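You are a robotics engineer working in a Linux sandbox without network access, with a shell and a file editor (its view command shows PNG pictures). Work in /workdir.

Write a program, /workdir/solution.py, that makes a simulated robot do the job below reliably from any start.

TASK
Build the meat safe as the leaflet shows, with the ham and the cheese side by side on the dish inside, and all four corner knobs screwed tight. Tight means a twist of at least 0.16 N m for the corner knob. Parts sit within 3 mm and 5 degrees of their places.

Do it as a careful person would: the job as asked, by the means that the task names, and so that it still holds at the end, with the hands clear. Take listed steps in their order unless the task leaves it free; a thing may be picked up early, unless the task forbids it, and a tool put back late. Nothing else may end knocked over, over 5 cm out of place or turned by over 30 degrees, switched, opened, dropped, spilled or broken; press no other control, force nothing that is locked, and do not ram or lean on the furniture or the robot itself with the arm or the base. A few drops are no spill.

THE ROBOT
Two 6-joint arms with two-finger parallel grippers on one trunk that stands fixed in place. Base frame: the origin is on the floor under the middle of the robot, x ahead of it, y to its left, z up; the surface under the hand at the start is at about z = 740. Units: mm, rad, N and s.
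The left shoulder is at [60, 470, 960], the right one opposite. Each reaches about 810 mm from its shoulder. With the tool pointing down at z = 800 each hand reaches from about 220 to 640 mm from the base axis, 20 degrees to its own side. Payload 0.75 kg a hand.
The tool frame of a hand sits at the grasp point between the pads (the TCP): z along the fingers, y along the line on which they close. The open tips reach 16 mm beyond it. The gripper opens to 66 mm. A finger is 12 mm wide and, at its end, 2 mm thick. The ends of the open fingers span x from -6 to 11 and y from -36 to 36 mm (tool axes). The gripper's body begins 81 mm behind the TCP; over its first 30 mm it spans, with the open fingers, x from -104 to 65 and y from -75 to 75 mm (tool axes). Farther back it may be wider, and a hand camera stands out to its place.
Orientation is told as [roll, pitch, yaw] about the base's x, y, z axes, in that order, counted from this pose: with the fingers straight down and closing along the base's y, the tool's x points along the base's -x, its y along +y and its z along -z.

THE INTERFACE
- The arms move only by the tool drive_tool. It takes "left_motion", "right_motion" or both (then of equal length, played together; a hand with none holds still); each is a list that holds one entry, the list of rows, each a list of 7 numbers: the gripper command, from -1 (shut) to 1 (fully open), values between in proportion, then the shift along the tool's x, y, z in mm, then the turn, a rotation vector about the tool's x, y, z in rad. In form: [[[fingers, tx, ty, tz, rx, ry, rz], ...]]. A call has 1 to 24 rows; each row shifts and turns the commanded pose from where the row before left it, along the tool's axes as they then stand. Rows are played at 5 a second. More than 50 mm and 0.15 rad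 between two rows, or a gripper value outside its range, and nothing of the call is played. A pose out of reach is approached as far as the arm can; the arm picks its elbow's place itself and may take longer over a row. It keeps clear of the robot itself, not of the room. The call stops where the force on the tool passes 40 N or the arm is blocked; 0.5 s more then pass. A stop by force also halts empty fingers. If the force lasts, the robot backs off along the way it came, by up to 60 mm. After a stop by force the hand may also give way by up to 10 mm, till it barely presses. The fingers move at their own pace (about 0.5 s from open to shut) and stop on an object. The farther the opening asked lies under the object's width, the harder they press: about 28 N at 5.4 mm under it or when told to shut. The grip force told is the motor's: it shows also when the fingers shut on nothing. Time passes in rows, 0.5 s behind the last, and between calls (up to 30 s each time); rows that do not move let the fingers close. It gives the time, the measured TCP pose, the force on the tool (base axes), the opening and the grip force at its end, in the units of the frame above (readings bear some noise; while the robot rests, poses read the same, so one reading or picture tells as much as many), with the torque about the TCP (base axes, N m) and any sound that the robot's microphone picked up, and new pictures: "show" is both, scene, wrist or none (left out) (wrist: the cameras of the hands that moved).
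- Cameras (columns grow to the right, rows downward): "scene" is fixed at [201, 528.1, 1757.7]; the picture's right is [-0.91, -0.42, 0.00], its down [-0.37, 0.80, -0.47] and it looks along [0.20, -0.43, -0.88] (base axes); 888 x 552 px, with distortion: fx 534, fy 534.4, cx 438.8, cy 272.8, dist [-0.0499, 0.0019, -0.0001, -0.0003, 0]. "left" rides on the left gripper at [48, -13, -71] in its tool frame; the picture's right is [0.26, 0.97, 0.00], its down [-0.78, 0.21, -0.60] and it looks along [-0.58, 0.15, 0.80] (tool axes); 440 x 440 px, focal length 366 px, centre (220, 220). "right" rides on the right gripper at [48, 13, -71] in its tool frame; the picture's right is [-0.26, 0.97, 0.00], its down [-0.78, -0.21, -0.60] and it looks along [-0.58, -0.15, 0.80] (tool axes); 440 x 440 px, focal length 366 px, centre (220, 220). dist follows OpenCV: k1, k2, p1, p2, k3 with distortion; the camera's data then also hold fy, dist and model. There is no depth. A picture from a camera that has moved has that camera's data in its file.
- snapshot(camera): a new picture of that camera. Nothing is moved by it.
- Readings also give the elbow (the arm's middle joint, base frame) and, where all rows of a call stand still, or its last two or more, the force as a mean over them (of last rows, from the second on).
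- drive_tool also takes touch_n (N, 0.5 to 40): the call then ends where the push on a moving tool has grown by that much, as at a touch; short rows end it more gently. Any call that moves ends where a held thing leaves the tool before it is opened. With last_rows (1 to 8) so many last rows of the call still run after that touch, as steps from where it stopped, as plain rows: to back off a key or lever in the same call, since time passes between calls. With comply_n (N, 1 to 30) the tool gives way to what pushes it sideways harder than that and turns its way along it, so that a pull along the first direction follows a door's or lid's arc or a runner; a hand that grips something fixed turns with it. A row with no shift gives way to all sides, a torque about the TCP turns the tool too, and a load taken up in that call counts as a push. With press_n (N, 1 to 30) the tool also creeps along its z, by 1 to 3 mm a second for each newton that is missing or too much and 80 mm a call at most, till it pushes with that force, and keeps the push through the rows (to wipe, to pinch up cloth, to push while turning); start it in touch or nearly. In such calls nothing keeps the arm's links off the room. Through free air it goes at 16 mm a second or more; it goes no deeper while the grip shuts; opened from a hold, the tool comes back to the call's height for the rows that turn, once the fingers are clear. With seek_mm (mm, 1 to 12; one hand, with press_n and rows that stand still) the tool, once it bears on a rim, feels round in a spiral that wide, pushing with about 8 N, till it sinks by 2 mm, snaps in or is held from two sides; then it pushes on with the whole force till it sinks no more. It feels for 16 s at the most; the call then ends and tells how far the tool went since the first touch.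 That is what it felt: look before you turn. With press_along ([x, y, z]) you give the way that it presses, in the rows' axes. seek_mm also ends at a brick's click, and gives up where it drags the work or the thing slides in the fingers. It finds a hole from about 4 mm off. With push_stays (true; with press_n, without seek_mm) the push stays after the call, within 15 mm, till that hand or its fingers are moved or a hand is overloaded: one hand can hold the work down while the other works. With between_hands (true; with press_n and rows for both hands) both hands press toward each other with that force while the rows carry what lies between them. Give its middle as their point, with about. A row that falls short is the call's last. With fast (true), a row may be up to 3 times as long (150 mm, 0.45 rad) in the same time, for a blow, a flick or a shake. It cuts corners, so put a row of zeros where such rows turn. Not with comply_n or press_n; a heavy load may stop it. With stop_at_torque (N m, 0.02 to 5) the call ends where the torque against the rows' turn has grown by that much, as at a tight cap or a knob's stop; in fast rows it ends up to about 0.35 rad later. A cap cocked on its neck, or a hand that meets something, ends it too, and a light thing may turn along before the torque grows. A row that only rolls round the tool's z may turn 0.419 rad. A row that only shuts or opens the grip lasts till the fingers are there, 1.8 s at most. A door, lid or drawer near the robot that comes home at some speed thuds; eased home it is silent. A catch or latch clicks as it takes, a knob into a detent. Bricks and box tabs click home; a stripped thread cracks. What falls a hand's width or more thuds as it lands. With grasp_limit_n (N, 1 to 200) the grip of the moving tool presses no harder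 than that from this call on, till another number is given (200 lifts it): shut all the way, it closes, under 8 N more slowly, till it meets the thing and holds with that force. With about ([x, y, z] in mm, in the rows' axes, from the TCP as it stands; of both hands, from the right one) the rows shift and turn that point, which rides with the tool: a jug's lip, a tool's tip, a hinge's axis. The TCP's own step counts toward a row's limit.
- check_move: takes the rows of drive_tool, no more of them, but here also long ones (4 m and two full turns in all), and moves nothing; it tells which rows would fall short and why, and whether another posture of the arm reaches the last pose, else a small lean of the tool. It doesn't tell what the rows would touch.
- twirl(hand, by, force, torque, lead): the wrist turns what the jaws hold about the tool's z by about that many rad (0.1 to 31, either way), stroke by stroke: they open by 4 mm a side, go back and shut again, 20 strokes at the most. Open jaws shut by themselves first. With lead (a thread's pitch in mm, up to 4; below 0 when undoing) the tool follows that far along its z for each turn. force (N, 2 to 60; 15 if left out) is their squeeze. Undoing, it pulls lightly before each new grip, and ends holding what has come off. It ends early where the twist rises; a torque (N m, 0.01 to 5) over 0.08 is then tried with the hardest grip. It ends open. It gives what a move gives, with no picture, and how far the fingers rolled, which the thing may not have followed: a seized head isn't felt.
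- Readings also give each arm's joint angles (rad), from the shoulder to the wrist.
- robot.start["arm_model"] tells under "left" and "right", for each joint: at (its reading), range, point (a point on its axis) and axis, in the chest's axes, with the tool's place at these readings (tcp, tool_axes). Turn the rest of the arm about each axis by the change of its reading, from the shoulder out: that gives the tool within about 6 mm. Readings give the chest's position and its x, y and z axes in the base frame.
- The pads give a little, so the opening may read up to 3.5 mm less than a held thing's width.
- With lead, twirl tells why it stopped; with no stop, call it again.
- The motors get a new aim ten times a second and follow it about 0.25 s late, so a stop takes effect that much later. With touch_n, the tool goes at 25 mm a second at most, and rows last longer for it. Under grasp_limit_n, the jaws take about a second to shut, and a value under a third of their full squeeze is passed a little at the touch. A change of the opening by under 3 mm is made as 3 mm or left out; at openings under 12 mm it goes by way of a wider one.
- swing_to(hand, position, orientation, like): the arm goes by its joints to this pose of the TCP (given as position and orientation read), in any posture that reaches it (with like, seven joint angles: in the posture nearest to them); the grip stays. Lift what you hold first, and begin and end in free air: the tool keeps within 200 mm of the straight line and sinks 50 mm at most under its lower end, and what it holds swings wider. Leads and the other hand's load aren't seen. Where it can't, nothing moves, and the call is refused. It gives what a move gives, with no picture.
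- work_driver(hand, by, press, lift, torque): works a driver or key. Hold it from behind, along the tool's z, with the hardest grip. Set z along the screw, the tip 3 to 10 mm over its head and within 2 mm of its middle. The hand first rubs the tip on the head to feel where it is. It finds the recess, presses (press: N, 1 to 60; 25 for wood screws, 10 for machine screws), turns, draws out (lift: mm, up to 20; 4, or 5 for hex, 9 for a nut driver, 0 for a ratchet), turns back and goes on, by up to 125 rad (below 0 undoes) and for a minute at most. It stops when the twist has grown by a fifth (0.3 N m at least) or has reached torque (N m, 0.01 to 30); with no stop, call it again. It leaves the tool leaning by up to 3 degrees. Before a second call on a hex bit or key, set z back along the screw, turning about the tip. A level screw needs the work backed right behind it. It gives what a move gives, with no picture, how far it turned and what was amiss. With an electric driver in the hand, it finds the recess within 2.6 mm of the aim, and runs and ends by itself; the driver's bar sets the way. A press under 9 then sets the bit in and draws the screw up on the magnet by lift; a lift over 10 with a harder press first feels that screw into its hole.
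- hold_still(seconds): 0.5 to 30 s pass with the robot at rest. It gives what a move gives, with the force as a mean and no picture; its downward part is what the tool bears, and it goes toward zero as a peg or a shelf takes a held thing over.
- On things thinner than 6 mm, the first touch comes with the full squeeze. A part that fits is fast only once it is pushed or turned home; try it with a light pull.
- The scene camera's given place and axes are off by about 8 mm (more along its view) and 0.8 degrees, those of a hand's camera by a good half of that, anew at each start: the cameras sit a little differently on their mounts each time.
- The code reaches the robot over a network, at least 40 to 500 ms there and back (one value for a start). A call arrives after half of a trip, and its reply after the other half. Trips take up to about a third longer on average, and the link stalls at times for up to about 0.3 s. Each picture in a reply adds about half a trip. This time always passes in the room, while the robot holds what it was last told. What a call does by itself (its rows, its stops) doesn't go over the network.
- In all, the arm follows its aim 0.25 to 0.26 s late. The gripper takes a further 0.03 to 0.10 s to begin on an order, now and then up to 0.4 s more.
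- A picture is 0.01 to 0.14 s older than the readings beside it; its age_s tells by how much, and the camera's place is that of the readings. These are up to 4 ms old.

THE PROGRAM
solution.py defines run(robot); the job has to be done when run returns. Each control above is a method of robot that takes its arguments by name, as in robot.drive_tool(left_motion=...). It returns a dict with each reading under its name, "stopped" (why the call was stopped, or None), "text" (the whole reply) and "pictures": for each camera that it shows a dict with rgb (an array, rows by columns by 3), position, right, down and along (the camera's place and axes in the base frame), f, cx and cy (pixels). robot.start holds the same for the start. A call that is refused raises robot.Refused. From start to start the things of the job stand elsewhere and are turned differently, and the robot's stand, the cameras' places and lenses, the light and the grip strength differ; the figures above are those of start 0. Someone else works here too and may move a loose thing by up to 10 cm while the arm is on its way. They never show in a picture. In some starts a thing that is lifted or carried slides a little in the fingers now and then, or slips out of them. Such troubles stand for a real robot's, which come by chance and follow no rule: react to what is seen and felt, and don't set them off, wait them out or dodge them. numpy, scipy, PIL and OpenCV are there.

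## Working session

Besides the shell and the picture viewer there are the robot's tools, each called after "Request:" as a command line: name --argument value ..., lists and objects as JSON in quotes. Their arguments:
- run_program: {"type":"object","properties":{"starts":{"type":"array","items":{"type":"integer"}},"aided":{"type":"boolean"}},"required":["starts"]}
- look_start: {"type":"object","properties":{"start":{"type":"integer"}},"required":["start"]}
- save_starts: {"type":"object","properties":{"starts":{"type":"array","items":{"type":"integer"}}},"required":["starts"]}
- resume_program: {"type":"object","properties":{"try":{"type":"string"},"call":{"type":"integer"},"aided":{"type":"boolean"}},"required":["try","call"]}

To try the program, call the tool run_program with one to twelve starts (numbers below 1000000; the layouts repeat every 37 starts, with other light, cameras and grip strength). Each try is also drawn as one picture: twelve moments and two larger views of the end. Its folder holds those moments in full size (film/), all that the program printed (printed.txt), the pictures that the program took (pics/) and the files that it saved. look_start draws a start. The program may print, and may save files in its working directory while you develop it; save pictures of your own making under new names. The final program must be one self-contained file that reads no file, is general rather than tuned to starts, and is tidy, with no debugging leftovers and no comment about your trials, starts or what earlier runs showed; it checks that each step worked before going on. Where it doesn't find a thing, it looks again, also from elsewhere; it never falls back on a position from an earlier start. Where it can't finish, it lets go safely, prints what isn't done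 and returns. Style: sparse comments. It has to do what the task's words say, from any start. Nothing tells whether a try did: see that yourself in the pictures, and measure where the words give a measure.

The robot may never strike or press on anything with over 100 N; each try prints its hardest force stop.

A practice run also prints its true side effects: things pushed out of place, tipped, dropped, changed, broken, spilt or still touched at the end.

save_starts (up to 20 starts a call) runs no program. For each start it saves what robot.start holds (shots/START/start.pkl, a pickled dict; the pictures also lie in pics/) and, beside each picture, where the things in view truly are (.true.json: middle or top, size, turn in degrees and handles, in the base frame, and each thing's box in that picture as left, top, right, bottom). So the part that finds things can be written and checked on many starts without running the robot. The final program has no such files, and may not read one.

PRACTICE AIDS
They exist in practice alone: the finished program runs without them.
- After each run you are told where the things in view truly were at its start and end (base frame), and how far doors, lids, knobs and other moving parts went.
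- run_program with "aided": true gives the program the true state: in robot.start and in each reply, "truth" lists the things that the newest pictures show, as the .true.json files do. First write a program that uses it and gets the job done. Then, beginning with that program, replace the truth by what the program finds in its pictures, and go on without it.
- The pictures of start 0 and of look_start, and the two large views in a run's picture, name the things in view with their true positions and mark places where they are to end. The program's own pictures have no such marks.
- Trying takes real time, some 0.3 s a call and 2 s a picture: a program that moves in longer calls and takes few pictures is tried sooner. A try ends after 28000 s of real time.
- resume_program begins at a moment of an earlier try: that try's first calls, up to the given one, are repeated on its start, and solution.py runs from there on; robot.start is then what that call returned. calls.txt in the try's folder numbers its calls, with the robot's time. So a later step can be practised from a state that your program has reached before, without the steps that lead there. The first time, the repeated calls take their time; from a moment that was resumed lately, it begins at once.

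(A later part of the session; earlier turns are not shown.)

```bash
cd /workdir; cat src/40_parts.py src/50_calib.py
```

```text
# ---------------------------------------------------------------- the parts

WOOD = (0.0, 1.5, -1.5)
GREEN = (-1.6, 1.6, 0.0)
RED = (1.5, -1.5, 0.0)
YELLOW = (0.5, 0.7, -1.2)
STEEL = (-0.6, 0.0, 1.0)
WHITE = (0.1, 0.3, 0.6)
BASE_TOP = 28.6
RECESS = 3.0
POST_HEIGHT = 124.0
TENON = 14.0
STUD = 24.0
BOARD = 12.0
THREAD = 5.9
PITCH = 1.0
TIGHT = 0.16
KNOB_GRIP = 15.5
RACK_TOP = 22.0
CORNERS = np.array([(97.0, 72.0), (-97.0, 72.0), (-97.0, -72.0), (97.0, -72.0)])
QUARTERS = np.arange(4) * np.pi / 2
LEANS = (0, 0.15, -0.15, 0.28, -0.28, 0.38, -0.38)
ALL_ROUND = np.arange(16) * np.pi / 8
POST_ROW = (-90, -30, 30, 90)
PANEL_ROW = (-72, -24, 24, 72)
LEAFLET = pose((0, 0, 5), rot_y(-np.pi / 3))
STUD_BODY = turned((2.9, POST_HEIGHT), (2.9, POST_HEIGHT + STUD - 1), (2.0, POST_HEIGHT + STUD))


def slab(half_x, half_y, low, high, x=0.0, y=0.0):
    return (x - half_x, y - half_y, low), (x + half_x, y + half_y, high)


def walls(half_x, half_y, width, low, high):
    return [slab(half_x, width / 2, low, high, y=side * (half_y - width / 2)) for side in (-1, 1)] + \
           [slab(width / 2, half_y, low, high, x=side * (half_x - width / 2)) for side in (-1, 1)]


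def along_walls(half_x, half_y, z, corner):
    """Places to take a tray or frame by a side; the middle of a long side is best."""
    offsets = lambda half: np.linspace(corner - half, half - corner, 5)
    return [((d, side * half_y, z), yaw, (d / 35) ** 2) for yaw in QUARTERS[::2] for side in (-1, 1) for d in offsets(half_x)] + \
           [((side * half_x, d, z), yaw, 1 + (d / 35) ** 2) for yaw in QUARTERS[1::2] for side in (-1, 1) for d in offsets(half_y)]


def all_round(z):
    """Places to take a round thing: across its middle, or with the fingertips if it lies far off."""
    return [(rot_z(yaw) @ (-short, 0, z + short / 2), yaw, short / 4) for yaw in np.arange(32) * np.pi / 16 for short in (0, 7)]


def level(outline, z):
    return np.c_[outline, np.full(len(outline), z)]


def base_shape():
    """Origin: middle of the top face, x along its length."""
    body = [slab(115, 90, -BASE_TOP, -RECESS), *walls(115, 90, 38, -BASE_TOP, 0)]
    mouth = slab(79, 54, -RECESS, 6)  # Edges in here would be taken for those of the recess.
    s = Shape(WOOD, boxes(*body), boxes(*body, mouth), top=BRIGHT)
    s.rim(rectangle(115, 90), 0, step=6, trim=8)
    for x, y in CORNERS:
        s.rim(rectangle(8.25, 8.25, x, y)[::-1], 0, step=3, trim=1.5)
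    return s


def frame_shape():
    """Origin: middle of the top face."""
    s = Shape(WOOD, boxes(*walls(115, 90, 37.3, -BOARD, 0)), top=BRIGHT)
    s.rim(rectangle(115, 90), 0, step=6, trim=8)
    s.rim(rectangle(77.7, 52.7)[::-1], 0, step=6, trim=3)
    for x, y in CORNERS:
        s.rim(circle(3.8, 8, x, y)[::-1], 0, trim=0)
    s.tips = level(CORNERS, -BOARD)
    s.hold(37.3, 56, along_walls(96.3, 71.3, 7, 40))
    return s


def post_shape():
    """Origin: middle of the shoulder above the tenon; the grooves face +x and +y."""
    tenon = slab(7.5, 7.5, -TENON, 0)
    core = [((*low, 0), (*high, POST_HEIGHT)) for low, high in
            (((-13, -13), (6, 6)), ((-13, -13), (13, -4)), ((-13, -13), (-4, 13)), ((4, 4), (13, 13)))]
    s = Shape(WOOD, boxes(tenon, slab(13, 13, 0, POST_HEIGHT), slab(3, 3, POST_HEIGHT, POST_HEIGHT + STUD)),
              boxes(tenon, *core, slab(2.2, 2.2, POST_HEIGHT + 1, POST_HEIGHT + STUD - 1)), top=BRIGHT)
    section = np.array([(13, -13), (13, -4), (6, -4), (6, 4), (13, 4), (13, 13),
                        (4, 13), (4, 6), (-4, 6), (-4, 13), (-13, 13), (-13, -13)], float)
    s.rim(section, POST_HEIGHT, crease=0, step=2.5)
    s.rim(section, 0, facing=-1, crease=-1, step=2.5)
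    s.uprights(section, 1, POST_HEIGHT - 1)
    s.rim(rectangle(7.5, 7.5), -TENON, facing=-1, crease=-1, step=2.5, trim=2)
    s.uprights(rectangle(7.5, 7.5), 2 - TENON, 0, step=2.5)
    s.hull(STUD_BODY, STEEL, 20)
    s.tips = level(rectangle(8.5, 8.5), -TENON)
    s.hold(26, 44, [((0, 0, z), yaw, (106 - z) / 100) for z in (106, 90) for yaw in QUARTERS], rise=TENON + 25)
    return s


def panel_shape(half, border=15.0):
    """Origin: middle of the lower edge, x along it."""
    bars = [slab(half, 3, z, z + border) for z in (0, POST_HEIGHT - border)] + \
           [slab(border / 2, 3, 0, POST_HEIGHT, x=side * (half - border / 2)) for side in (-1, 1)]
    s = Shape(GREEN, boxes(slab(half, 3, 0, POST_HEIGHT)), boxes(*bars), pure=True)
    s.rim(rectangle(half, 3), POST_HEIGHT, crease=0, step=5)
    s.rim(rectangle(half, 3), 0, facing=-1, crease=-1, step=5)
    s.uprights(rectangle(half, 3), 1, POST_HEIGHT - 1, crease=-1)
    s.tips = level(rectangle(half, 4), 0)
    s.hold(6, 26, [((x, 0, POST_HEIGHT - 6), yaw, (x / 45) ** 2) for x in np.arange(-4, 5) * 13.0 if abs(x) < half - 24
                   for yaw in QUARTERS[::2]], rise=40)
    return s


def lid_shape():
    """Origin: middle of the underside of its flange."""
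    s = Shape(GREEN, boxes(slab(83, 58, 0, 8), slab(77, 52, -6, 0), slab(11, 11, 8, 32)), pure=True)
    s.rim(rectangle(83, 58), 8, crease=-1, step=5, trim=5)
    s.rim(rectangle(83, 58), 0, facing=-1, crease=-1, step=5, trim=5)
    for x in (-39.8, 39.8):
        s.rim(rectangle(27.8, 43, x)[::-1], 8, crease=-1, step=6, trim=3)
    s.tips = level(rectangle(77, 52), -6)
    s.hold(22, 46, all_round(28.5), core=slice(0, 2))
    return s


def dish_shape():
    """Origin: middle of the foot."""
    s = Shape(WHITE, boxes(slab(72, 47, 0, 3), *walls(75, 50, 3, 0, 18)), boxes(slab(71, 46, 0, 17)))
    s.rim(rectangle(75, 49.7), 17, crease=-1, trim=13)
    s.rim(rectangle(74, 49), 0.5, facing=-1, crease=-1, trim=13)
    s.tips = level(rectangle(70, 45), 0)
    s.hold(3, 18, along_walls(73.5, 48.5, 23, 26), leans=LEANS)
    return s


def round_shape(tint, pure, *profile):
    """Origin: middle of the foot."""
    radius, height = np.max(profile, axis=0)
    s = Shape(tint, boxes(slab(radius, radius, 0, height)), boxes(slab(0.6 * radius, 0.6 * radius, 1, height - 1)), pure)
    s.hull(turned(*profile), tint)
    s.tips = level(circle(0.7 * radius, 4), 0)
    s.round = True
    return s


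def cheese_shape():
    s = round_shape(YELLOW, True, (24.8, 0), (26.5, 3), (26.5, 31), (23.4, 36))
    s.hold(53, 66, all_round(27), force=5, core=slice(0))
    s.wobble, s.rough = 0.25, 0.5
    return s


def knob_shape():
    s = round_shape(WHITE, False, (12, 0), (12.2, 17), (8, 21))
    s.hold(24.5, 42, [(rot_z(yaw) @ (-3, 0, KNOB_GRIP + 6), yaw, 0) for yaw in ALL_ROUND], tilts=TILTS[:8], core=slice(0))
    s.wobble = 0.05
    return s


def ham_shape():
    """Origin: middle of the foot, y along its length, the fat toward +x."""
    s = Shape(RED, boxes(slab(25, 37, 0, 35)), boxes(slab(15, 26, 2, 33)), pure=True)
    body = np.array([(a * (x - inset), b * (y - inset), z) for inset, z in ((2.5, 0), (0, 5), (0, 33), (2.5, 38))
                     for a in (-1, 1) for b in (-1, 1) for x, y in ((24.5, 32), (20.5, 36))])
    s.hull(body, np.where(body[:, :1] > 0, np.where(np.abs(body[:, 1:2]) < 33, BRIGHT, 0), RED))
    s.line((15.5, -31, 38), (15.5, 31, 38), UP, (0.2, 0, -1), -1, step=8)
    s.tips = level(rectangle(22, 34), 0)
    s.hold(50, 66, [((0, y, z), yaw, abs(y) / 8 + (z - 29) / 4) for y, z in ((0, 29), (-10, 29), (10, 29), (-20, 33), (20, 33))
                    for yaw in QUARTERS[1::2]], force=5, leans=LEANS, skews=(0, 0.2, -0.2), squares=0.45)
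    s.wobble, s.rough = 0.4, 0.6
    return s


def rack_shape(half_x, half_y, height):
    """Origin: middle of the foot."""
    s = Shape(WOOD, boxes(slab(half_x, half_y, 0, height)), top=BRIGHT)
    s.rim(rectangle(half_x, half_y), height, trim=6)
    return s


def leaflet_shape():
    """The foot of the leaflet on its stand. Origin: on the table under the middle of its lower edge, x away from the robot."""
    s = Shape(WHITE, boxes(slab(3, 210, 0, 8, 3)))
    up, front = LEAFLET[:3, 0], LEAFLET[:3, 2]
    s.line(*apply(LEAFLET, [(0, -210, 0), (0, 210, 0)]), front, -up, -1, step=8)
    for side in (-1, 1):
        s.line(*apply(LEAFLET, [(0, 210 * side, 0), (70, 210 * side, 0)]), front, (0, side, 0), -1)
    return s


def post_row_shape():
    """The post rack with the studs of its four posts, which stand out better than wood on wood."""
    s = rack_shape(115, 25, RACK_TOP)
    for x in POST_ROW:
        s.hull(STUD_BODY + (x, 0, RACK_TOP), STEEL, 16)
        s.opaque = np.concatenate([s.opaque, boxes(slab(13, 13, RACK_TOP, RACK_TOP + POST_HEIGHT - 1, x))])
    return s


# ---------------------------------------------------------------- self-calibration

ERROR_SIZE = np.array([0.015, 0.01, 0.01, 0.06, 0.015, 0.08, 4, 4, 4, 0.006, 0.006, 0.006, 5, 5, 1.5, 0.006, 0.006])


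def sighting(view, base):
    """The base's pose as the camera sees it, and the weights that this measurement deserves."""
    seen = Thing("base", base.shape, base.T.copy())
    free = Freedom([seen], (20, 20, 20, 0.1, 0.1, 0.1))
    share = fit([view], [free], [], WIDE, camera=(0,) * 6)[0]
    if share < 0.72 or seen.found < 70:
        return None
    floor = np.diag(np.array([0.15, 0.15, 0.15, 7e-4, 7e-4, 5e-4]) ** 2)
    return view.arm, view.q, inv(view.T) @ seen.T, np.linalg.cholesky(inv(free.covariance + floor)).T


def solve_calibration(arms, base, sightings):
    """Finds the errors of both arms and the base's place that best explain all sightings."""
    def residuals(v):
        for k, arm in enumerate(arms):
            arm.calibrate(v[17 * k:17 * k + 17] * ERROR_SIZE)
        base.T = flat(v[-3], v[-2], TABLE + BASE_TOP, v[-1] / 100)
        out = [weights @ untwist(inv(base.T) @ arm.tool(q) @ arm.mount @ seen) for arm, q, seen, weights in sightings]
        out = np.array(out)
        size = norm(out, axis=1, keepdims=True)
        return np.r_[(out / (1 + (size / 5) ** 2) ** 0.25).ravel(), v[:-3]]

    start = np.r_[np.concatenate([arm.errors / ERROR_SIZE for arm in arms]), base.T[:2, 3], 100 * yaw_of(base.T)]
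    result = least_squares(residuals, start, max_nfev=25)
    return norm(residuals(result.x)[:6 * len(sightings)].reshape(-1, 6), axis=1)


def aimed(arm, target, distance, yaw, tilt, roll=0.0, row=-0.2):
    """A tool pose whose camera sees target from distance, row above or below the picture's middle."""
    T = hand((0, 0, 0), yaw, tilt, roll)
    C = T @ arm.mount
    return pose(target - C[:3, 3] - C[:3, :3] @ (0, row, 1) * distance / np.hypot(1, row), T[:3, :3])


def calibration_poses(arm, base, count, obstacles):
    """Views of the base from postures as unlike each other as the arm can take."""
    rng = np.random.default_rng(1)
    options = []
    for _ in range(2000):
        T = aimed(arm, base.T[:3, 3], rng.uniform(290, 400), rng.uniform(-2.6, 2.6), rng.uniform(-0.7, 0.55),
                  rng.uniform(-0.4, 0.4))
        q = arm.joints(T, 0.2)
        if q is not None and (T @ arm.mount)[2, 2] < -0.62 and gap(arm.body(q), obstacles) > 45:
            options.append(q)
    if len(options) < count:
        raise Failed(f"the {arm.side} arm cannot look at the base")
    options = np.array(options)
    spread = options * (1.5, 0.7, 0.7, 1.2, 1.5, 0.7)
    chosen = [int(norm(spread - spread.mean(0), axis=1).argmin())]
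    while len(chosen) < count:
        chosen.append(int(norm(spread[:, None] - spread[chosen], axis=2).min(1).argmax()))
    return sorted(options[chosen], key=lambda q: q[5])
```

```bash
cd /workdir; cat src/60_rig.py src/70_survey.py
```

```text
# ---------------------------------------------------------------- moving about and looking

FURNITURE = boxes(((-400, -1500, 500), (1500, 1500, TABLE)), ((-400, -250, 500), (110, 250, 1800)))
ROOM = 22.0


class Rig:
    """Both arms among the things on the table."""

    def __init__(self, robot):
        self.robot = robot
        self.left, self.right = self.arms = [Arm(self, side) for side in ("left", "right")]
        self.world = []
        self.keep_out = boxes()
        self.rng = np.random.default_rng(0)

    def call(self, control, **arguments):
        try:
            reply = getattr(self.robot, control)(**arguments)
        except self.robot.Refused as refusal:
            raise Again(f"{control} was refused: {refusal}") from None
        for arm in self.arms:
            if arm.side + "_position" in reply:
                arm.read(reply)
                if arm.held:
                    arm.held.T = arm.tool() @ arm.held.grip
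        return reply

    def other(self, arm):
        return self.right if arm is self.left else self.left

    def nearest_arm(self, point):
        return min(self.arms, key=lambda arm: norm(arm.shoulder - point))

    def look(self, arm):
        for _ in range(3):
            before = arm.tool()
            picture = self.call("snapshot", camera=arm.side)["pictures"][arm.side]
            if norm(untwist(inv(before) @ arm.tool()) * (1, 1, 1, 200, 200, 200)) < 0.5:
                break
        return View(picture, arm)

    def scenery(self, *skip):
        return np.concatenate([FURNITURE, self.keep_out, solid(t for t in self.world if t not in skip)])

    def obstacles(self, arm, *skip):
        return np.concatenate([self.scenery(arm.held, *skip), self.other(arm).body(), self.other(arm).reserved])

    def route(self, arm, goal, least=ROOM):
        """Joint angles, row by row, of a free way to the joint angles goal; None if none is found."""
        obstacles = self.obstacles(arm)
        load = moved(arm.held.grip, arm.held.shape.solid) if arm.held else None
        ends = [(arm.tool(q)[:3, 3], gap(arm.body(q, load=load), obstacles)) for q in (arm.q, goal)]

        def leg(a, b, wanted):
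            length = np.abs(b - a) @ (450, 500, 450, 170, 220, 90) + 1e-6
            way, t, room = [], 0.0, gap(arm.body(a, load=load), obstacles)
            while t < 1:
                t = min(1.0, t + min(np.clip(room, 14, 36 if arm.held else 55) / length, 0.13 / (np.abs(b - a).max() + 1e-6)))
                way.append(a + (b - a) * t)
                room = gap(arm.body(way[-1], load=load), obstacles)
                here = arm.tool(way[-1])[:3, 3]
                if room < min([wanted] + [start - 1 + 0.15 * max(0, norm(here - place) - 25) for place, start in ends]):
                    return None
            return way

        def above(q, height):
            found = arm.joints(raised(arm.tool(q), height))
            return q - (0, height / 500, 0, 0, 0, 0) if found is None else found

        def detours():
            yield []
            for height in (50, 100, 170):
                yield from ([above(arm.q, height)], [above(goal, height)], [above(arm.q, height), above(goal, height)])
            for _ in range(100):
                vias = [above(arm.q + (goal - arm.q) * t, self.rng.uniform(0, 200)) for t in np.sort(self.rng.random(2))]
                yield [np.clip(q + self.rng.normal(size=6) * (0.2, 0.2, 0.15, 0.2, 0.2, 0.3), LOW, HIGH) for q in vias]

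        for wanted in (ROOM, least):
            for vias in detours():
                way = [arm.q]
                for stop in vias + [goal]:
                    part = leg(way[-1], stop, wanted)
                    if part is None:
                        break
                    way += part
                else:
                    return way[1:]
            if wanted == least:
                return None

    def travel(self, arm, goal, rest=1):
        way = self.route(arm, goal, ROOM / 2)
        if way is None:
            raise Again(f"the {arm.side} arm finds no free way")
        arm.sync()
        arm.follow(way, rest)

    def park(self, arm):
        side = np.sign(arm.shoulder[1])
        goal = arm.joints(hand((290, 430 * side, 1090), -0.2 * side))
        if np.abs(goal - arm.q).max() > 0.1:
            self.travel(arm, goal, rest=0)

    def viewpoints(self, arms, points, distance, slope, taken):
        """Arms and joint angles from which the points show, seen at about this slope and unlike the views taken."""
        target, options = points.mean(0), []
        seen = np.array([(v.T[:3, 3] - target) / norm(v.T[:3, 3] - target) for v in taken]).reshape(-1, 3)
        for arm, far, yaw, tilt, roll in itertools.product(arms, (1, 1.3, 1.7, 2.2, 2.8), np.arange(16) * np.pi / 8,
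                                                           (-0.6, -0.3, 0, 0.25, 0.5, 0.75), (-0.45, 0, 0.45)):
            T = aimed(arm, target, distance * far, yaw, tilt, roll)
            q = arm.joints(T, 0.1)
            if q is not None:
                eye = apply(T, arm.mount[:3, 3])
                sight = (eye - target) / norm(eye - target)
                alike = np.clip(np.abs(seen @ sight).max(initial=0) - 0.6, 0, 1) / 0.4
                cost = 2 * (far - 1) + 2 * abs(np.arcsin(sight[2]) - slope) + 3 * alike ** 2 + 0.2 * np.abs(q - arm.q).sum()
                options.append((cost, arm, q, eye))
        options.sort(key=lambda o: o[0])
        covers = {arm: np.concatenate([opaque(self.world), self.other(arm).body()]) for arm in arms}
        obstacles = {arm: self.obstacles(arm) for arm in arms}
        ranked = []
        for cost, arm, q, eye in options:
            if len(ranked) >= 4 and cost > ranked[3][0]:
                break
            if gap(arm.body(q, OPEN), obstacles[arm]) > ROOM + 3:
                ranked.append((cost + 6 * hidden(points, eye, covers[arm]).mean(), arm, q))
                ranked.sort(key=lambda o: o[0])
        return [(arm, q) for _, arm, q in ranked[:4]]

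    def observe(self, arms, points, distance, slope=1.0, count=1, taken=()):
        """Takes count pictures of the points from different sides."""
        views = []
        for _ in range(count):
            for arm, q in self.viewpoints(arms, np.atleast_2d(points), distance, slope, list(taken) + views):
                way = self.route(arm, q)
                if way:
                    arm.sync()
                    arm.opening = OPEN
                    arm.follow(way, rest=1)
                    views.append(self.look(arm))
                    break
        return views


# ---------------------------------------------------------------- finding the parts

def surface(things):
    """A few points just above the things, to aim at."""
    B = solid(things)
    return B[:, :, 3] + np.outer(np.abs(B[:, 2, :3]) * B[:, :, 4] @ np.ones(3) + 2, UP)


def match(views, things, centre, half, yaws, step, world, riders=()):
    """Puts the things, as one body, where the views show them best; gives the share of their edges found there."""
    body = list(things) + list(riders)
    start = [shifted(t.T, np.r_[centre[:2] - np.mean([t.T[:2, 3] for t in things], axis=0), 0]) for t in body]
    middle = pose(np.mean([T[:3, 3] for T in start[:len(things)]], axis=0))
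    others = [t for t in world if t not in body]
    best = 0.0, [t.T for t in body]
    for t, T in zip(body, start):
        t.T = T
    for motion in scan(views, things, middle, half, yaws, step, 5):
        for t, T in zip(body, start):
            t.T = motion @ T
        share = np.mean(fit(views, [resting(body, 10, 0.2, motion @ middle)], others, WIDE, LOOSE, riders)[:len(things)])
        if share > best[0] and gap(solid(body), solid(t for t in others if t is not body[0].on)) > -10:
            best = share, [t.T for t in body]
    for t, T in zip(body, best[1]):
        t.T = T
    return best[0]


class Bench(Rig):
    """Knows where the parts are."""

    def __init__(self, robot):
        super().__init__(robot)
        post, knob = post_shape(), knob_shape()
        self.base = Thing("base", base_shape(), flat(400, 0, TABLE + BASE_TOP, np.pi / 2))
        self.dish, self.ham, self.cheese = (Thing(name, shape(), flat(0, 0, TABLE)) for name, shape in
                                            (("dish", dish_shape), ("ham", ham_shape), ("cheese", cheese_shape)))
        self.post_rack = Thing("post rack", post_row_shape(), flat(0, 0, TABLE))
        self.posts = [Thing("post", post, flat(x, 0, TABLE + RACK_TOP), self.post_rack) for x in POST_ROW]
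        self.panel_rack = Thing("panel rack", rack_shape(55, 94, 25), flat(0, 0, TABLE))
        self.panels = [Thing("panel", shape, flat(0, y, TABLE + 8), self.panel_rack)
                       for y, shape in zip(PANEL_ROW, [panel_shape(65), panel_shape(90)] * 2)]
        self.frame = Thing("top frame", frame_shape(), flat(0, 0, TABLE + BOARD))
        self.knobs = [Thing("knob", knob, flat(0, 0, TABLE)) for _ in range(4)]
        self.lid = Thing("lid", lid_shape(), flat(0, 0, TABLE + 6))

    def free_arms(self):
        return [arm for arm in self.arms if not arm.held]

    def group(self, support):
        return [support] + [t for t in self.world if t.on is support]

    def find_base(self):
        self.keep_out = boxes(((150, -900, TABLE), (900, 900, 915)), ((700, -900, TABLE), (900, 900, 1100)))
        for spot in ((400, 0), (400, 150), (400, -150), (500, 0), (300, 0)):
            arm = self.left if spot[1] >= 0 else self.right
            for view in self.observe([arm], (*spot, TABLE + BASE_TOP), 430, 1.3):
                best = 0.75, None
                middle = pose((*spot, TABLE + BASE_TOP))
                for motion in scan([view], [Thing("base", self.base.shape, middle)], middle, 200, rad(np.arange(0, 180, 4)), 8, 6):
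                    trial = Thing("base", self.base.shape, motion @ middle)
                    share = fit([view], [resting([trial], 10, 0.1)], [], WIDE, (15, 15, 15, 0.05, 0.05, 0.05))[0]
                    if share > best[0] and trial.found > 100:
                        best = share, trial.T
                if best[1] is not None:
                    self.base.T = flat(*best[1][:3, 3], np.pi / 2 + wrap(yaw_of(best[1]) - np.pi / 2, np.pi))
                    return
            self.park(arm)
        raise Failed("the base is not to be seen")

    def calibrate(self):
        """The readings are some degrees off: learns by how much from pictures of the base."""
        x, y = self.base.T[:2, 3]
        self.keep_out = boxes(((150, y + 110, TABLE), (900, 900, 915)), ((150, -900, TABLE), (900, 900, 800)),
                              ((x + 300, -900, TABLE), (900, 900, 1050)))
        sightings = []
        for arm in self.arms:
            self.park(self.other(arm))
            for q in calibration_poses(arm, self.base, 10, self.obstacles(arm)):
                self.travel(arm, q, rest=2)
                view = self.look(arm)
                trial = Thing("base", self.base.shape, self.base.T)
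                known = sum(s[0] is arm for s in sightings)
                for motion in scan([view], [trial], trial.T, 90 if known < 3 else 30, rad(np.arange(-12, 13, 3)), 5):
                    seen = sighting(view, Thing("base", trial.shape, motion @ trial.T))
                    if seen:
                        sightings.append(seen)
                        solve_calibration(self.arms, self.base, sightings)
                        break
            if sum(s[0] is arm for s in sightings) < 6:
                raise Failed(f"the {arm.side} camera does not make out the base")
        misses = solve_calibration(self.arms, self.base, sightings)
        solve_calibration(self.arms, self.base, [s for s, miss in zip(sightings, misses) if miss < max(5, 2.5 * np.median(misses))])
        self.world.append(self.base)
        self.misses = misses

    def find(self, things, spot, half, yaws, step, distance, views=None, riders=(), arms=None):
        """Searches round spot till the things are made out in two pictures, one of which shows all of them."""
        views, start = [] if views is None else views, [t.T for t in [*things, *riders]]
        height, checks = surface(things)[:, 2].mean(), 0
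        offsets = [(0, 0), (0, 0), (0, -1), (0, 1), (-1, 0), (1, 0), (0, 0)]
        while offsets:
            for thing, T in zip([*things, *riders], start):
                thing.T = T
            share = len(views) > 1 and match(views[-5:], things, np.array(spot), half, yaws, step, self.world, riders)
            note('   find', things[0].name, len(views), round(share, 2), show(things[0].T))
            if share > 0.6:
                points = np.vstack([apply(t.T, t.shape.seen_from(apply(inv(t.T), views[-1].T[:3, 3]))[:, :3]) for t in things])
                if checks == 2 or any(view.shows(view.project(points)[0]).mean() > 0.97 for view in views[-5:]):
                    self.world += [t for t in things if t not in self.world]
                    return views
                aim, checks = (points.min(0) + points.max(0)) / 2, checks + 1
            else:
                aim = np.r_[np.add(spot, np.multiply(offsets.pop(0), half) * 0.7), height]
            arm = min(arms or self.free_arms(), key=lambda a: norm(a.shoulder - aim))
            if norm(self.other(arm).tool()[:2, 3] - aim[:2]) < 330 and not self.other(arm).held and not arms:
                self.park(self.other(arm))
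            views += self.observe([arm], aim, distance * (1 + 0.2 * checks), 1.1, taken=views[-1:])
        for thing, T in zip([*things, *riders], start):
            thing.T = T
        raise Failed(f"the {things[0].name} is not to be seen")

    def survey(self):
        for arm in self.arms:
            arm.swing(arm.joints(hand((290, 430 * np.sign(arm.shoulder[1]), 1090))))
        for left in (2, 1, 0):
            try:
                self.find_base()
                self.calibrate()
                break
            except Failed:
                if not left:
                    raise
        near = lambda x, y: self.base.T[:2, 3] + (x, y)
        turns = lambda whole, step: rad(np.arange(0, whole, step))
        self.find([self.frame], near(0, -290), 120, turns(180, 4), 8, 400)
        self.find([self.lid], near(280, -410), 190, turns(180, 6), 8, 380)
        views = None
        for knob in self.knobs:
            views = self.find([knob], near(10, -440), (230, 200), [0], 4, 380, views)
        views = self.find([self.cheese], near(210, -200), 200, [0], 6, 380)
        self.find([self.ham], near(200, -150), 200, turns(360, 20), 7, 350, views)
        views = views[-2:] + self.find([self.dish], near(200, 50), 150, turns(180, 6), 8, 350)
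        leaflet = Thing("leaflet", leaflet_shape(), flat(0, 0, TABLE))
        self.find([leaflet], near(300, 0), (90, 150), rad(np.arange(-12, 13, 2)), 6, 450, views)
        self.world.remove(leaflet)
        views = self.find([self.post_rack], near(80, 190), (150, 110), turns(180, 4), 5, 300)
        self.post_rack.shape = rack_shape(115, 25, RACK_TOP)
        for post, x in zip(self.posts, POST_ROW):
            post.T = self.post_rack.T @ flat(x, 0, RACK_TOP)
        self.world += self.posts
        self.find(self.panels + [self.panel_rack], near(40, 340), 170, turns(360, 6), 8, 330)
        views += self.observe([self.left], surface(self.posts), 230, 1.0, 2, views)
        for post in self.posts:
            self.orient(post, views)
        self.keep_out = moved(leaflet.T @ LEAFLET, boxes(((0, -212, -150), (310, 212, 0))))

    def orient(self, post, views):
        """Finds which way the post's grooves face."""
        start, tried = post.T, []
        for turn in QUARTERS:
            post.T = start @ flat(0, 0, 0, turn)
            tried.append((fit(views, [resting([post], 2, 0.03)], self.world, FINE, LOOSE)[0], post.T))
        post.T = max(tried, key=lambda t: t[0])[1]
        note('orient', np.round([t[0] for t in tried], 2))
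```

```bash
cd /workdir; cat src/75_plan.py src/85_job.py src/90_run.py src/dev.py
```

```text
# ---------------------------------------------------------------- choosing grasps

DETOUR_COST = 3.0
HOVER = 18.0
Plan = collections.namedtuple("Plan", "cost thing arm grasp seat second meeting", defaults=[None] * 6)


class Seat:
    """A place on a support, with a fit that begins depth above it. It follows the posts that guide the part, if any."""

    def __init__(self, support, place, depth=0.0, guides=()):
        self.support, self.place, self.depth, self.guides = support, place, depth, guides
        self.shallow = 0 < depth < 5
        self.height_limit = min(depth * 0.43, 2.4) if depth else 4.5

    def goal(self):
        T = self.support.T if self.support else np.eye(4)
        if self.guides:
            tops = apply(inv(T), [apply(post.T, (0, 0, POST_HEIGHT)) for post in self.guides])[:, :2]
            homes = CORNERS[norm(tops[:, None] - CORNERS, axis=2).argmin(1)]
            turn = np.angle(np.vdot((homes - homes.mean(0)) @ (1, 1j), (tops - tops.mean(0)) @ (1, 1j)))
            T = T @ flat(*tops.mean(0), 0, turn) @ flat(*-homes.mean(0), 0)
        return T @ self.place


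def behind(tool, distance=60.0):
    """The tool drawn back in the plane of its fingers, but never much less steeply than 60 degrees."""
    tilt = np.arctan2(tool[2, 0], -tool[2, 2])
    return tool @ pose(rot_y(np.clip(tilt, -0.55, 0.55) - tilt) @ (0, 0, -distance))


def strain(arm, shape, tool, rise, opening, obstacles):
    """How awkward it is to come to this grasp from behind and to raise it; infinite where it can't be done."""
    cost, postures = 0.0, []
    for T in (raised(tool, rise), tool, behind(tool)):
        postures.append(arm.joints(T, 0.06))
        if postures[-1] is None or np.abs(postures[-1] - postures[0]).max() > 1.1:
            return np.inf
    for q, width in zip(postures, (shape.width, opening, opening)):
        body = arm.body(q, width)
        room = gap(body[:6], obstacles, 25)
        tips = gap(body[6:], obstacles, 8) if room >= 5 else -np.inf
        if tips < -2:
            return np.inf
        limits = np.minimum(q - LOW, HIGH - q)[2:]
        cost = max(cost, (25 - room) / 15 + (8 - tips) / 10 + 10 * (tips < 0.3) + 2 * np.clip(0.45 - limits, 0, 1).sum())
    return cost


def hands_apart(shape, first, second):
    if norm(first[:3, 3] - second[:3, 3]) < 30 or first[:3, 2] @ second[:3, 2] > 0.8:
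        return False
    body = np.concatenate([GRIPPER, fingers(shape.opening)])
    return all(gap(moved(a, body), moved(b, body), 6) > 5
               for a, b in ((first, second), (behind(first), second), (first, behind(second))))


def meeting_place(shape, giver, first, taker, second, obstacles):
    """Where in mid-air a part can change hands, and at what cost."""
    best = np.inf, None
    for x, y, z, yaw in itertools.product((340, 400, 280), (0, 70, -70), (880, 950), ALL_ROUND):
        T, cost = flat(x, y, z, yaw), abs(y) / 200 + abs(x - 340) / 200 + (z - 880) / 200
        q = giver.joints(T @ first, 0.2) if cost < best[0] else None
        p = taker.joints(T @ second, 0.2) if q is not None else None
        if p is not None and gap(moved(T, shape.solid), obstacles) > ROOM:
            if gap(giver.body(q)[:1], taker.body(p)) > 30 and gap(giver.body(q), taker.body(p)[:1]) > 30:
                cost += sum(strain(arm, shape, T @ G, 0, shape.opening, obstacles) for arm, G in ((giver, first), (taker, second)))
                best = min(best, (cost, T), key=lambda b: b[0])
    return best


def best_plan(rig, thing, seats, limit=np.inf, handover=False):
    """The easiest way to bring the thing to one of the seats, by one hand or from hand to hand."""
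    shape, obstacles = thing.shape, rig.scenery(thing)
    best, picks, goals = Plan(limit), [], {seat: seat.goal() for seat in seats}
    options = [(arm, Grasp(0.0, inv(thing.grip))) for arm in rig.arms if arm.held is thing] or \
              [(arm, grasp) for grasp in shape.grasps for arm in rig.free_arms()]

    def placing(arm, grasp, seat):
        return strain(arm, shape, goals[seat] @ grasp.pose, seat.depth + HOVER, shape.width + 8, obstacles)

    for arm, grasp in options:
        cost = grasp.cost
        if cost < best.cost and arm.held is not thing:
            cost += strain(arm, shape, thing.T @ grasp.entry, shape.rise, shape.opening, obstacles)
        if cost < best.cost:
            picks.append((cost, arm, grasp))
            plans = [Plan(cost + placing(arm, grasp, seat), thing, arm, grasp, seat) for seat in seats]
            best = min([best] + plans, key=lambda p: p.cost)
    if not handover or not picks:
        return best
    spare = best.cost - DETOUR_COST - min(p[0] for p in picks)
    places = [(grasp.cost + placing(arm, grasp, seat), arm, grasp, seat) for grasp in shape.grasps if grasp.cost < spare
              for arm in rig.free_arms() if any(p[1] is not arm for p in picks) for seat in seats]
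    pairs = [Plan(a + b + DETOUR_COST, thing, giver, first, seat, second) for a, giver, first in picks
             for b, taker, second, seat in places if taker is not giver and a + b + DETOUR_COST < best.cost]
    pairs = (p for p in sorted(pairs, key=lambda p: p.cost) if p.cost < best.cost and hands_apart(shape, p.grasp.pose, p.second.pose))
    for pair in itertools.islice(pairs, 25):
        cost, T = meeting_place(shape, pair.arm, pair.grasp.pose, rig.other(pair.arm), pair.second.pose, obstacles)
        best = min(best, pair._replace(cost=pair.cost + cost / 2, meeting=T), key=lambda p: p.cost)
    return best


def choose(rig, things, seats, stopovers=(), handover=False):
    """The best plan for any of the things; it may end at a stopover from where the rest is easy."""
    best = Plan(np.inf)
    for thing in things:
        best = min(best, best_plan(rig, thing, seats, best.cost, handover), key=lambda p: p.cost)
    for stop, thing in itertools.product(stopovers, things):
        if best.cost > DETOUR_COST:
            first = best_plan(rig, thing, [stop], best.cost - DETOUR_COST)
            if first.arm:
                ghost = Thing(thing.name, thing.shape, stop.goal())
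                rig.world[rig.world.index(thing)] = ghost
                holders = [(arm, arm.held) for arm in rig.arms]
                first.arm.held = None
                rest = best_plan(rig, ghost, seats, best.cost - DETOUR_COST - first.cost)
                rig.world[rig.world.index(ghost)] = thing
                for arm, held in holders:
                    arm.held = held
                if rest.arm:
                    best = first._replace(cost=first.cost + rest.cost + DETOUR_COST)
    return best


def sweeps(rig, arm, board, thing):
    """Ways to sweep the thing toward the arm with the far end of a long edge of the board: gain, the board's poses, the thing's last."""
    others = np.concatenate([rig.keep_out, solid(t for t in rig.world if t not in (thing, board))])
    distance = lambda T: norm((T[:3, 3] - arm.shoulder)[:2])
    for turn, side, bend, pitch in itertools.product(ALL_ROUND if thing.shape.round else QUARTERS, (1, -1), (0, 0.02, 0.04, 0.06), (0.05, 0.2)):
        facing, step = flat(0, 0, 0, turn), flat(0, -10 * side, 0, -bend * side)
        if -0.3 < side * wrap(arm.heading(thing.T[:3, 3]) - yaw_of(thing.T) - turn) < 0.8:
            half = thing.shape.solid[0, int(turn % np.pi < 1), 4]
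            hold = pose((17, side * half, 12), rot_y(pitch)) @ flat(-115, side * 90, BOARD)
            path = [thing.T @ facing @ inv(step)]
            while len(path) < 17 and distance(path[-1]) > 640 and gap(moved(path[-1] @ hold, board.shape.solid), others, 7) > 6 \
                    and (len(path) < 4 or gap(moved(path[-1] @ inv(facing), thing.shape.solid), rig.scenery(thing)[2:], 9) > 8):
                path.append(path[-1] @ step)
            for count in range(len(path) - 1, 4, -3):
                for spin in QUARTERS[::2]:
                    yield (distance(thing.T) - distance(path[count - 1]), [T @ hold @ flat(0, 0, 0, spin) for T in path[:count]],
                           path[count - 1] @ inv(facing))


def sweep_plan(rig, arm, board, thing):
    """The best such sweep: the grasp on the board, its poses and the thing's last; None if there is none."""
    shape, obstacles, best = board.shape, rig.scenery(board), (np.inf, None)
    picks = [(0.0, Grasp(0.0, inv(board.grip)))] if arm.held else \
        [(2 * g.cost + strain(arm, shape, board.T @ g.pose, shape.rise, shape.opening, obstacles), g) for g in shape.grasps]
    for gain, way, end in sorted(sweeps(rig, arm, board, thing), key=lambda sweep: -sweep[0]):
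        for cost, grasp in picks:
            cost -= gain / 5
            for T in (way[0], way[len(way) // 2], way[-1]):
                cost += strain(arm, shape, T @ grasp.pose, 50, shape.width, rig.scenery(board, thing)) if cost < best[0] else 0
            if cost < best[0] and gain > 10 and arm.line(arm.joints(way[0] @ grasp.pose), way[-1] @ grasp.pose, 10):
                best = cost, (grasp, way, end)
    return best[1]


# ---------------------------------------------------------------- the job

CORNER_NAMES = ("near left", "near right", "far right", "far left")
SIDE_NAMES = ("left", "near", "right", "far")
Arc = collections.namedtuple("Arc", "gain arm tilt first ahead last")


def on_knob(foot, heading, tilt):
    """The tool's pose with its pads on a knob."""
    return hand(foot + (KNOB_GRIP + tilt) * UP, heading, tilt) @ pose((0, 0, -7))


class Job(Hands):
    """The leaflet's steps. Places are given in the base's axes: x to the robot's left, y toward the robot."""

    def __init__(self, robot):
        super().__init__(robot)
        self.corners, self.sides, self.capped = {}, {}, {}

    def set_dish(self):
        self.install([self.dish], [Seat(self.base, flat(0, 0, -RECESS, a), RECESS) for a in QUARTERS[::2]])

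    def set_ham(self):
        spots = lambda x, *turns: [Seat(self.base, flat(x, 0, 0, a + turn)) for a in QUARTERS[::2] for turn in turns]
        self.install([self.ham], spots(35, 0), lambda: spots(-35, 0) + spots(-15, 0, 0.5, -0.5, 1, -1, np.pi / 2), fetch=self.fetch_ham)

    def fetch_ham(self, ham):
        """Gets a cheese that lies near out of the way, into the top frame's opening; else sweeps the ham in."""
        if norm((self.cheese.T - ham.T)[:2, 3]) < 250 and norm((self.cheese.T - self.frame.T)[:2, 3]) > 30:
            self.install([self.cheese], [Seat(None, self.frame.T @ flat(0, 0, -BOARD, a)) for a in ALL_ROUND], fetch=self.sweep_in)
        else:
            self.sweep_in(ham)

    def set_cheese(self):
        self.install([self.cheese], [Seat(self.base, flat(-35.5, 0, 0, a)) for a in ALL_ROUND], fetch=self.sweep_in)

    def set_post(self, corner):
        def stopovers():
            holes = [(self.base, flat(x, y, 0)) for x, y in CORNERS] + [(self.post_rack, flat(x, 0, RACK_TOP)) for x in POST_ROW]
            return [Seat(support, T @ flat(0, 0, 0, a), TENON) for support, T in holes for a in QUARTERS
                    if min(norm((support.T @ T - post.T)[:2, 3]) for post in self.posts) > 20]

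        loose = [post for post in self.posts if post not in self.corners.values()]
        seat = Seat(self.base, flat(*CORNERS[corner], 0, np.pi + QUARTERS[corner]), TENON)
        self.corners[corner] = self.install(loose, [seat], stopovers)

    def set_panel(self, side):
        middle, guides = (CORNERS[side] + CORNERS[side - 1]) / 2, [self.corners[side], self.corners[(side - 1) % 4]]
        loose = [panel for panel in self.panels[side % 2::2] if panel not in self.sides.values()]
        seats = [Seat(self.base, flat(*middle, 0, QUARTERS[side] + a), POST_HEIGHT, guides) for a in QUARTERS[1::2]]
        self.sides[side] = self.install(loose, seats, handover=True)

    def set_frame(self):
        self.install([self.frame], [Seat(self.base, flat(0, 0, POST_HEIGHT + BOARD, a), STUD, self.posts) for a in QUARTERS[::2]])

    def arc(self, knob):
        """The arm, tilt and span of headings with which the knob is turned in the fewest strokes."""
        foot, obstacles, options = knob.T[:3, 3], self.scenery(knob), []
        for arm, tilt in itertools.product(self.arms, np.arange(7) * 0.15):
            def workable(heading):
                low, high = (arm.joints(raised(on_knob(foot, heading, tilt), z), 0.1) for z in (-THREAD, 3))
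                return low is not None and high is not None and gap(arm.body(low)[:6], obstacles, 5) >= 5

            ahead = arm.heading(foot)
            ends = [list(itertools.takewhile(workable, ahead + side * np.arange(0, 2.85, 0.1))) for side in (1, -1)]
            if all(ends) and arm.joints(behind(on_knob(foot, ahead, tilt), 30), 0.03) is not None:
                gain = (ends[0][-1] - ends[1][-1]) * (1 - 0.6 * tilt) - norm(foot - arm.shoulder) / 1000
                options.append(Arc(gain, arm, tilt, ends[0][-1], ahead, ends[1][-1]))
        if not options:
            raise Failed("a corner knob is out of reach")
        return max(options, key=lambda arc: arc.gain)

    def orbit(self, arc, foot, heading, free=True):
        """Swings the tool round the upright axis through foot."""
        arm = arc.arm
        start = arc.ahead + wrap(yaw_of(arm.tool() @ flat(0, 0, 0, np.pi / 2)) - np.pi / 2 - arc.ahead)
        if arc.tilt:
            headings = np.linspace(start, heading, int(abs(heading - start) / 0.135) + 2)[1:]
            arm.follow([self.reach(arm, on_knob(foot, h, arc.tilt)) for h in headings], free=free)
        else:
            arm.roll(start - heading)

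    def stroke(self, arc, knob, twists, turn):
        """Grips the knob and turns it by what turn() says, as far as the arc goes; notes the twists felt."""
        arm, heading = arc.arm, arc.first
        grasp = lambda: on_knob(knob.T[:3, 3], heading, arc.tilt)
        self.orbit(arc, knob.T[:3, 3], heading)
        fit([self.look(arm)], [resting([knob], 1.5, 0, height=0.05)], self.world, FINE)
        for _ in range(3):
            if norm((arm.tool() - grasp())[:3, 3]) > 1.7:
                self.creep(arm, grasp())
        arm.jaws(0, rest=4)
        if abs(arm.width - knob.shape.width + 1) > 3:
            raise Again("a corner knob was not between the fingers")
        miss = (arm.tool() - grasp())[:3, 3]
        foot = knob.T[:3, 3] + (miss[2] - PITCH) * UP
        if not arc.tilt:
            arm.follow([self.reach(arm, raised(arm.tool(), -PITCH))], free=False)
        n = len(twists)
        while turn() and heading - turn() > arc.last - 0.01 and norm((arm.tool() - grasp())[:2, 3] - miss[:2]) < 3.5:
            heading -= turn()
            self.orbit(arc, foot, heading, free=False)
            twists.append(arm.twist)
        note('   stroke', np.round(twists[n:], 2), 'miss', miss, 'drift', (arm.tool() - grasp())[:3, 3] - miss, 'grip', LAST['reply'][arm.side + '_gripper_force'])
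        knob.T = raised(knob.T, -min(PITCH * (arc.first - heading) / 2 / np.pi, self.knob_gap(knob)))
        arm.jaws(knob.shape.opening)

    def screw_down(self, arc, knob):
        """Spins the knob nearly down, then feels it home; gives the twist that it bears."""
        def gently():
            firm = np.array(twists) > 0.15
            return 0 if firm.sum() > 5 or np.sum(np.array(twists) > 0.28) > 1 else 0.1 if firm[-2:].any() else 0.3

        spin, twists = 2 * np.pi * (self.knob_gap(knob) / PITCH - 0.6), []
        count = int(np.ceil(spin / (arc.first - arc.last)))
        for k in range(count):
            self.stroke(arc, knob, twists, lambda: spin / count * (len(twists) <= k))
            if max(twists, default=0) > 0.2:
                break
        for _ in range(10):
            if gently():
                self.stroke(arc, knob, twists, gently)
        return np.mean(sorted(twists)[-2:]) - np.median([0.06] + [twist for twist in twists if twist < 0.13])

    def knob_gap(self, knob):
        return apply(inv(self.frame.T), knob.T[:3, 3])[2]

    def tighten(self, knob, seat):
        knob.T = raised(knob.T, THREAD - self.knob_gap(knob))
        for _ in range(5):
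            arc = self.arc(knob)
            arm, twist, start = arc.arm, 0.0, on_knob(knob.T[:3, 3], arc.ahead, arc.tilt)
            note('SWEEP', arm.side, round(arc.tilt, 2), round(arc.first - arc.last, 1), 'call', CALLS[0])
            try:
                self.park(self.other(arm))
                arm.opening = knob.shape.opening
                self.go(arm, behind(start, 30))
                fit([self.look(arm)], [resting([knob], 2, 0, height=0.05)], self.world, WIDE)
                arm.move(behind(on_knob(knob.T[:3, 3], arc.ahead, arc.tilt), 3), step=6)
                twist = self.screw_down(arc, knob)
                self.orbit(arc, knob.T[:3, 3], arc.ahead)
                arm.move(behind(arm.tool(), 30), step=6)
            except Again as trouble:
                note('TROUBLE', trouble)
                arm.jaws(knob.shape.opening, rest=4)
                self.withdraw(arm)
            views = [self.look(arm)] + self.observe([self.other(arm)], surface([knob]), 230, 0.5)
            if self.study(views, knob, (1, 1, 2, 0.003, 0.003, 0), knob.T, [(0, 0, z, 0, 0, 0) for z in (0, 3, -3, 6)], seat) < 0.4:
                return False
            note('   twist', round(twist, 3), 'gap', round(self.knob_gap(knob), 2))
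            if twist > TIGHT + 0.02 and self.knob_gap(knob) < 1.8:
                return True
        raise Failed("a corner knob does not get tight")

    def set_knob(self, corner):
        def stopovers():
            ledge = [flat(x, y, POST_HEIGHT + BOARD) for x, y in ((-96, 0), (-35, 71), (35, 71), (-35, -71))]
            return [Seat(self.base, T @ flat(0, 0, 0, a)) for T in ledge for a in QUARTERS]

        loose = [knob for knob in self.knobs if knob not in self.capped.values()]
        place = flat(*CORNERS[corner], POST_HEIGHT + BOARD + THREAD)
        seats = [Seat(self.base, place @ flat(0, 0, 0, a), STUD - BOARD - THREAD, [self.corners[corner]]) for a in ALL_ROUND]
        for _ in range(2):
            knob = self.install(loose, seats, stopovers)
            if self.tighten(knob, seats[0]):
                self.capped[corner] = knob
                return
            knob.T, knob.on, loose = flat(*knob.T[:2, 3], TABLE), None, [knob]
            self.locate(knob)
        raise Failed("a corner knob is not on its stud")

    def set_lid(self):
        self.install([self.lid], [Seat(self.base, flat(0, 0, POST_HEIGHT + BOARD, a), 6.0, self.posts) for a in QUARTERS[::2]])


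def run(robot):
    job = Job(robot)
    steps = [("finding the parts", job.survey), ("the dish", job.set_dish), ("the ham", job.set_ham), ("the cheese", job.set_cheese),
             *((f"the {CORNER_NAMES[k]} post", partial(job.set_post, k)) for k in (2, 3, 1, 0)),
             *((f"the {SIDE_NAMES[k]} panel", partial(job.set_panel, k)) for k in (3, 2, 0, 1)),
             ("the top frame", job.set_frame),
             *((f"the {CORNER_NAMES[k]} knob", partial(job.set_knob, k)) for k in (3, 2, 0, 1)),
             ("the lid", job.set_lid)]
    try:
        while steps:
            steps[0][1]()
            steps.pop(0)
        print("The meat safe is built.")
    except Failed as failure:
        print(f"Stopped because {failure}. Not done: {', '.join(name for name, _ in steps)}.")
    finally:
        job.clear()


# ---------------------------------------------------------------- dev
import pickle, time, os, io, sys, traceback
np.set_printoptions(suppress=True, precision=2, linewidth=170)
LOG = open('log.txt', 'w')
def note(*a, **k): print(*a, **k, file=LOG, flush=True)
def deg(T): return untwist(T) * (1, 1, 1, 57.3, 57.3, 57.3)
VIEWS = []
CALLS = [0]
LAST = {}
_call = Rig.call
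def call(self, control, **a):
    r = _call(self, control, **a)
    CALLS[0] += 1
    LAST['reply'] = r
    if r.get('stopped'): note('   STOP', CALLS[0], control, r['stopped'])
    return r
Rig.call = call
_look = Rig.look
def look(self, arm):
    v = _look(self, arm)
    names = [f.name for f in traceback.extract_stack()[:-1] if f.name not in ('observe', 'run', '<module>', 'wrapped')]
    VIEWS.append(dict(rgb=v.rgb, T=v.T, side=arm.side, q=arm.q.copy(), tag='/'.join(names[-2:]), call=CALLS[0], truth=LAST['reply'].get('truth'),
                      hands=[(a.tool(), a.width) for a in self.arms], mount=arm.mount, errors=arm.errors.copy(), blockers=v.blockers,
                      things=[(t.name, t.shape.solid[0, 0, 4], t.T.copy()) for t in self.world]))
    v.index = len(VIEWS) - 1
    return v
Rig.look = look
SERVO = []
_follow = Arm.follow
def follow(self, way, rest=0, free=True):
    rec = dict(side=self.side, q0=self.q.copy(), cmd0=self.cmd.copy(), way=np.array(way), rest=rest, free=free, held=self.held and self.held.name, synced=self.synced, bias=self.bias.copy(), band=self.band.copy(),
               who=traceback.extract_stack()[-2].name, call=CALLS[0])
    _follow(self, way, rest, free)
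    SERVO.append(dict(rec, q=self.q.copy(), cmd=self.cmd.copy(), force=self.force.copy()))
Arm.follow = follow
def dump():
    pickle.dump(SERVO, open('servo.pkl', 'wb'))
    pickle.dump(VIEWS, open('views.pkl', 'wb'))
def show(T): return f"{T[:3,3].round(1)} yaw {np.degrees(yaw_of(T)):.1f} lean {np.degrees(lean_of(T)):.1f}"
class _P(pickle.Pickler):
    def persistent_id(self, o):
        if isinstance(o, type) and globals().get(o.__name__) is o: return o.__name__
        if o is LAST.get('robot'): return 'ROBOT'
class _U(pickle.Unpickler):
    def persistent_load(self, k): return LAST.get('robot') if k == 'ROBOT' else globals()[k]
def save(job, name):
    _P(open(f'ck_{name}.pkl', 'wb')).dump((job, CALLS[0])); note(f'CHECKPOINT {name} call {CALLS[0]} cpu {time.process_time():.0f}')
def restore(path):
    LAST['robot0'] = type('R', (), dict(start=pickle.load(open('/workdir/shots/0/start.pkl', 'rb'))))
    job, CALLS[0] = _U(open(path, 'rb')).load()
    for k, v in Job(LAST['robot0']).__dict__.items(): job.__dict__.setdefault(k, v)
    for name in ('dish', 'ham', 'cheese', 'frame', 'lid'): getattr(job, name).shape = globals()[name + '_shape']()
    for k in job.knobs: k.shape = knob_shape()
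    for t in job.world:
        t.__dict__.setdefault('doubt', 0.0); t.__dict__.setdefault('origin', None); t.shape.__dict__.setdefault('girth', None); t.shape.__dict__.setdefault('rough', 0.0); t.shape.grasps = [Grasp(*g) for g in getattr(t.shape, 'grasps', [])]
        t.shape.__dict__.setdefault('wobble', 1.0); t.shape.foot = (t.shape.solid[:, 2, 4] - t.shape.solid[:, 2, 3]).max()
    return job

def steps(robot, todo, ck=None):
    LAST['robot'] = robot
    job = restore(ck) if ck else Job(robot)
    try:
        if ck:
            job.call('hold_still', seconds=0.5)
            for a in job.arms: a.lose_sync()
        for step in todo:
            getattr(job, step[0])(*step[1:])
            save(job, '_'.join(map(str, step)))
        job.clear()
        print('DONE calls', CALLS[0])
    except Failed as e: print('FAILED', step, e); note('FAILED', e); traceback.print_exc(file=LOG); LOG.flush(); job.clear()
    finally:
        dump()
ALL = [('survey',), ('set_dish',), ('set_ham',), ('set_cheese',), ('set_post', 2), ('set_post', 3), ('set_post', 1), ('set_post', 0),
       ('set_panel', 3), ('set_panel', 2), ('set_panel', 0), ('set_panel', 1), ('set_frame',), ('set_knob', 3), ('set_knob', 2), ('set_knob', 0), ('set_knob', 1), ('set_lid',)]
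```

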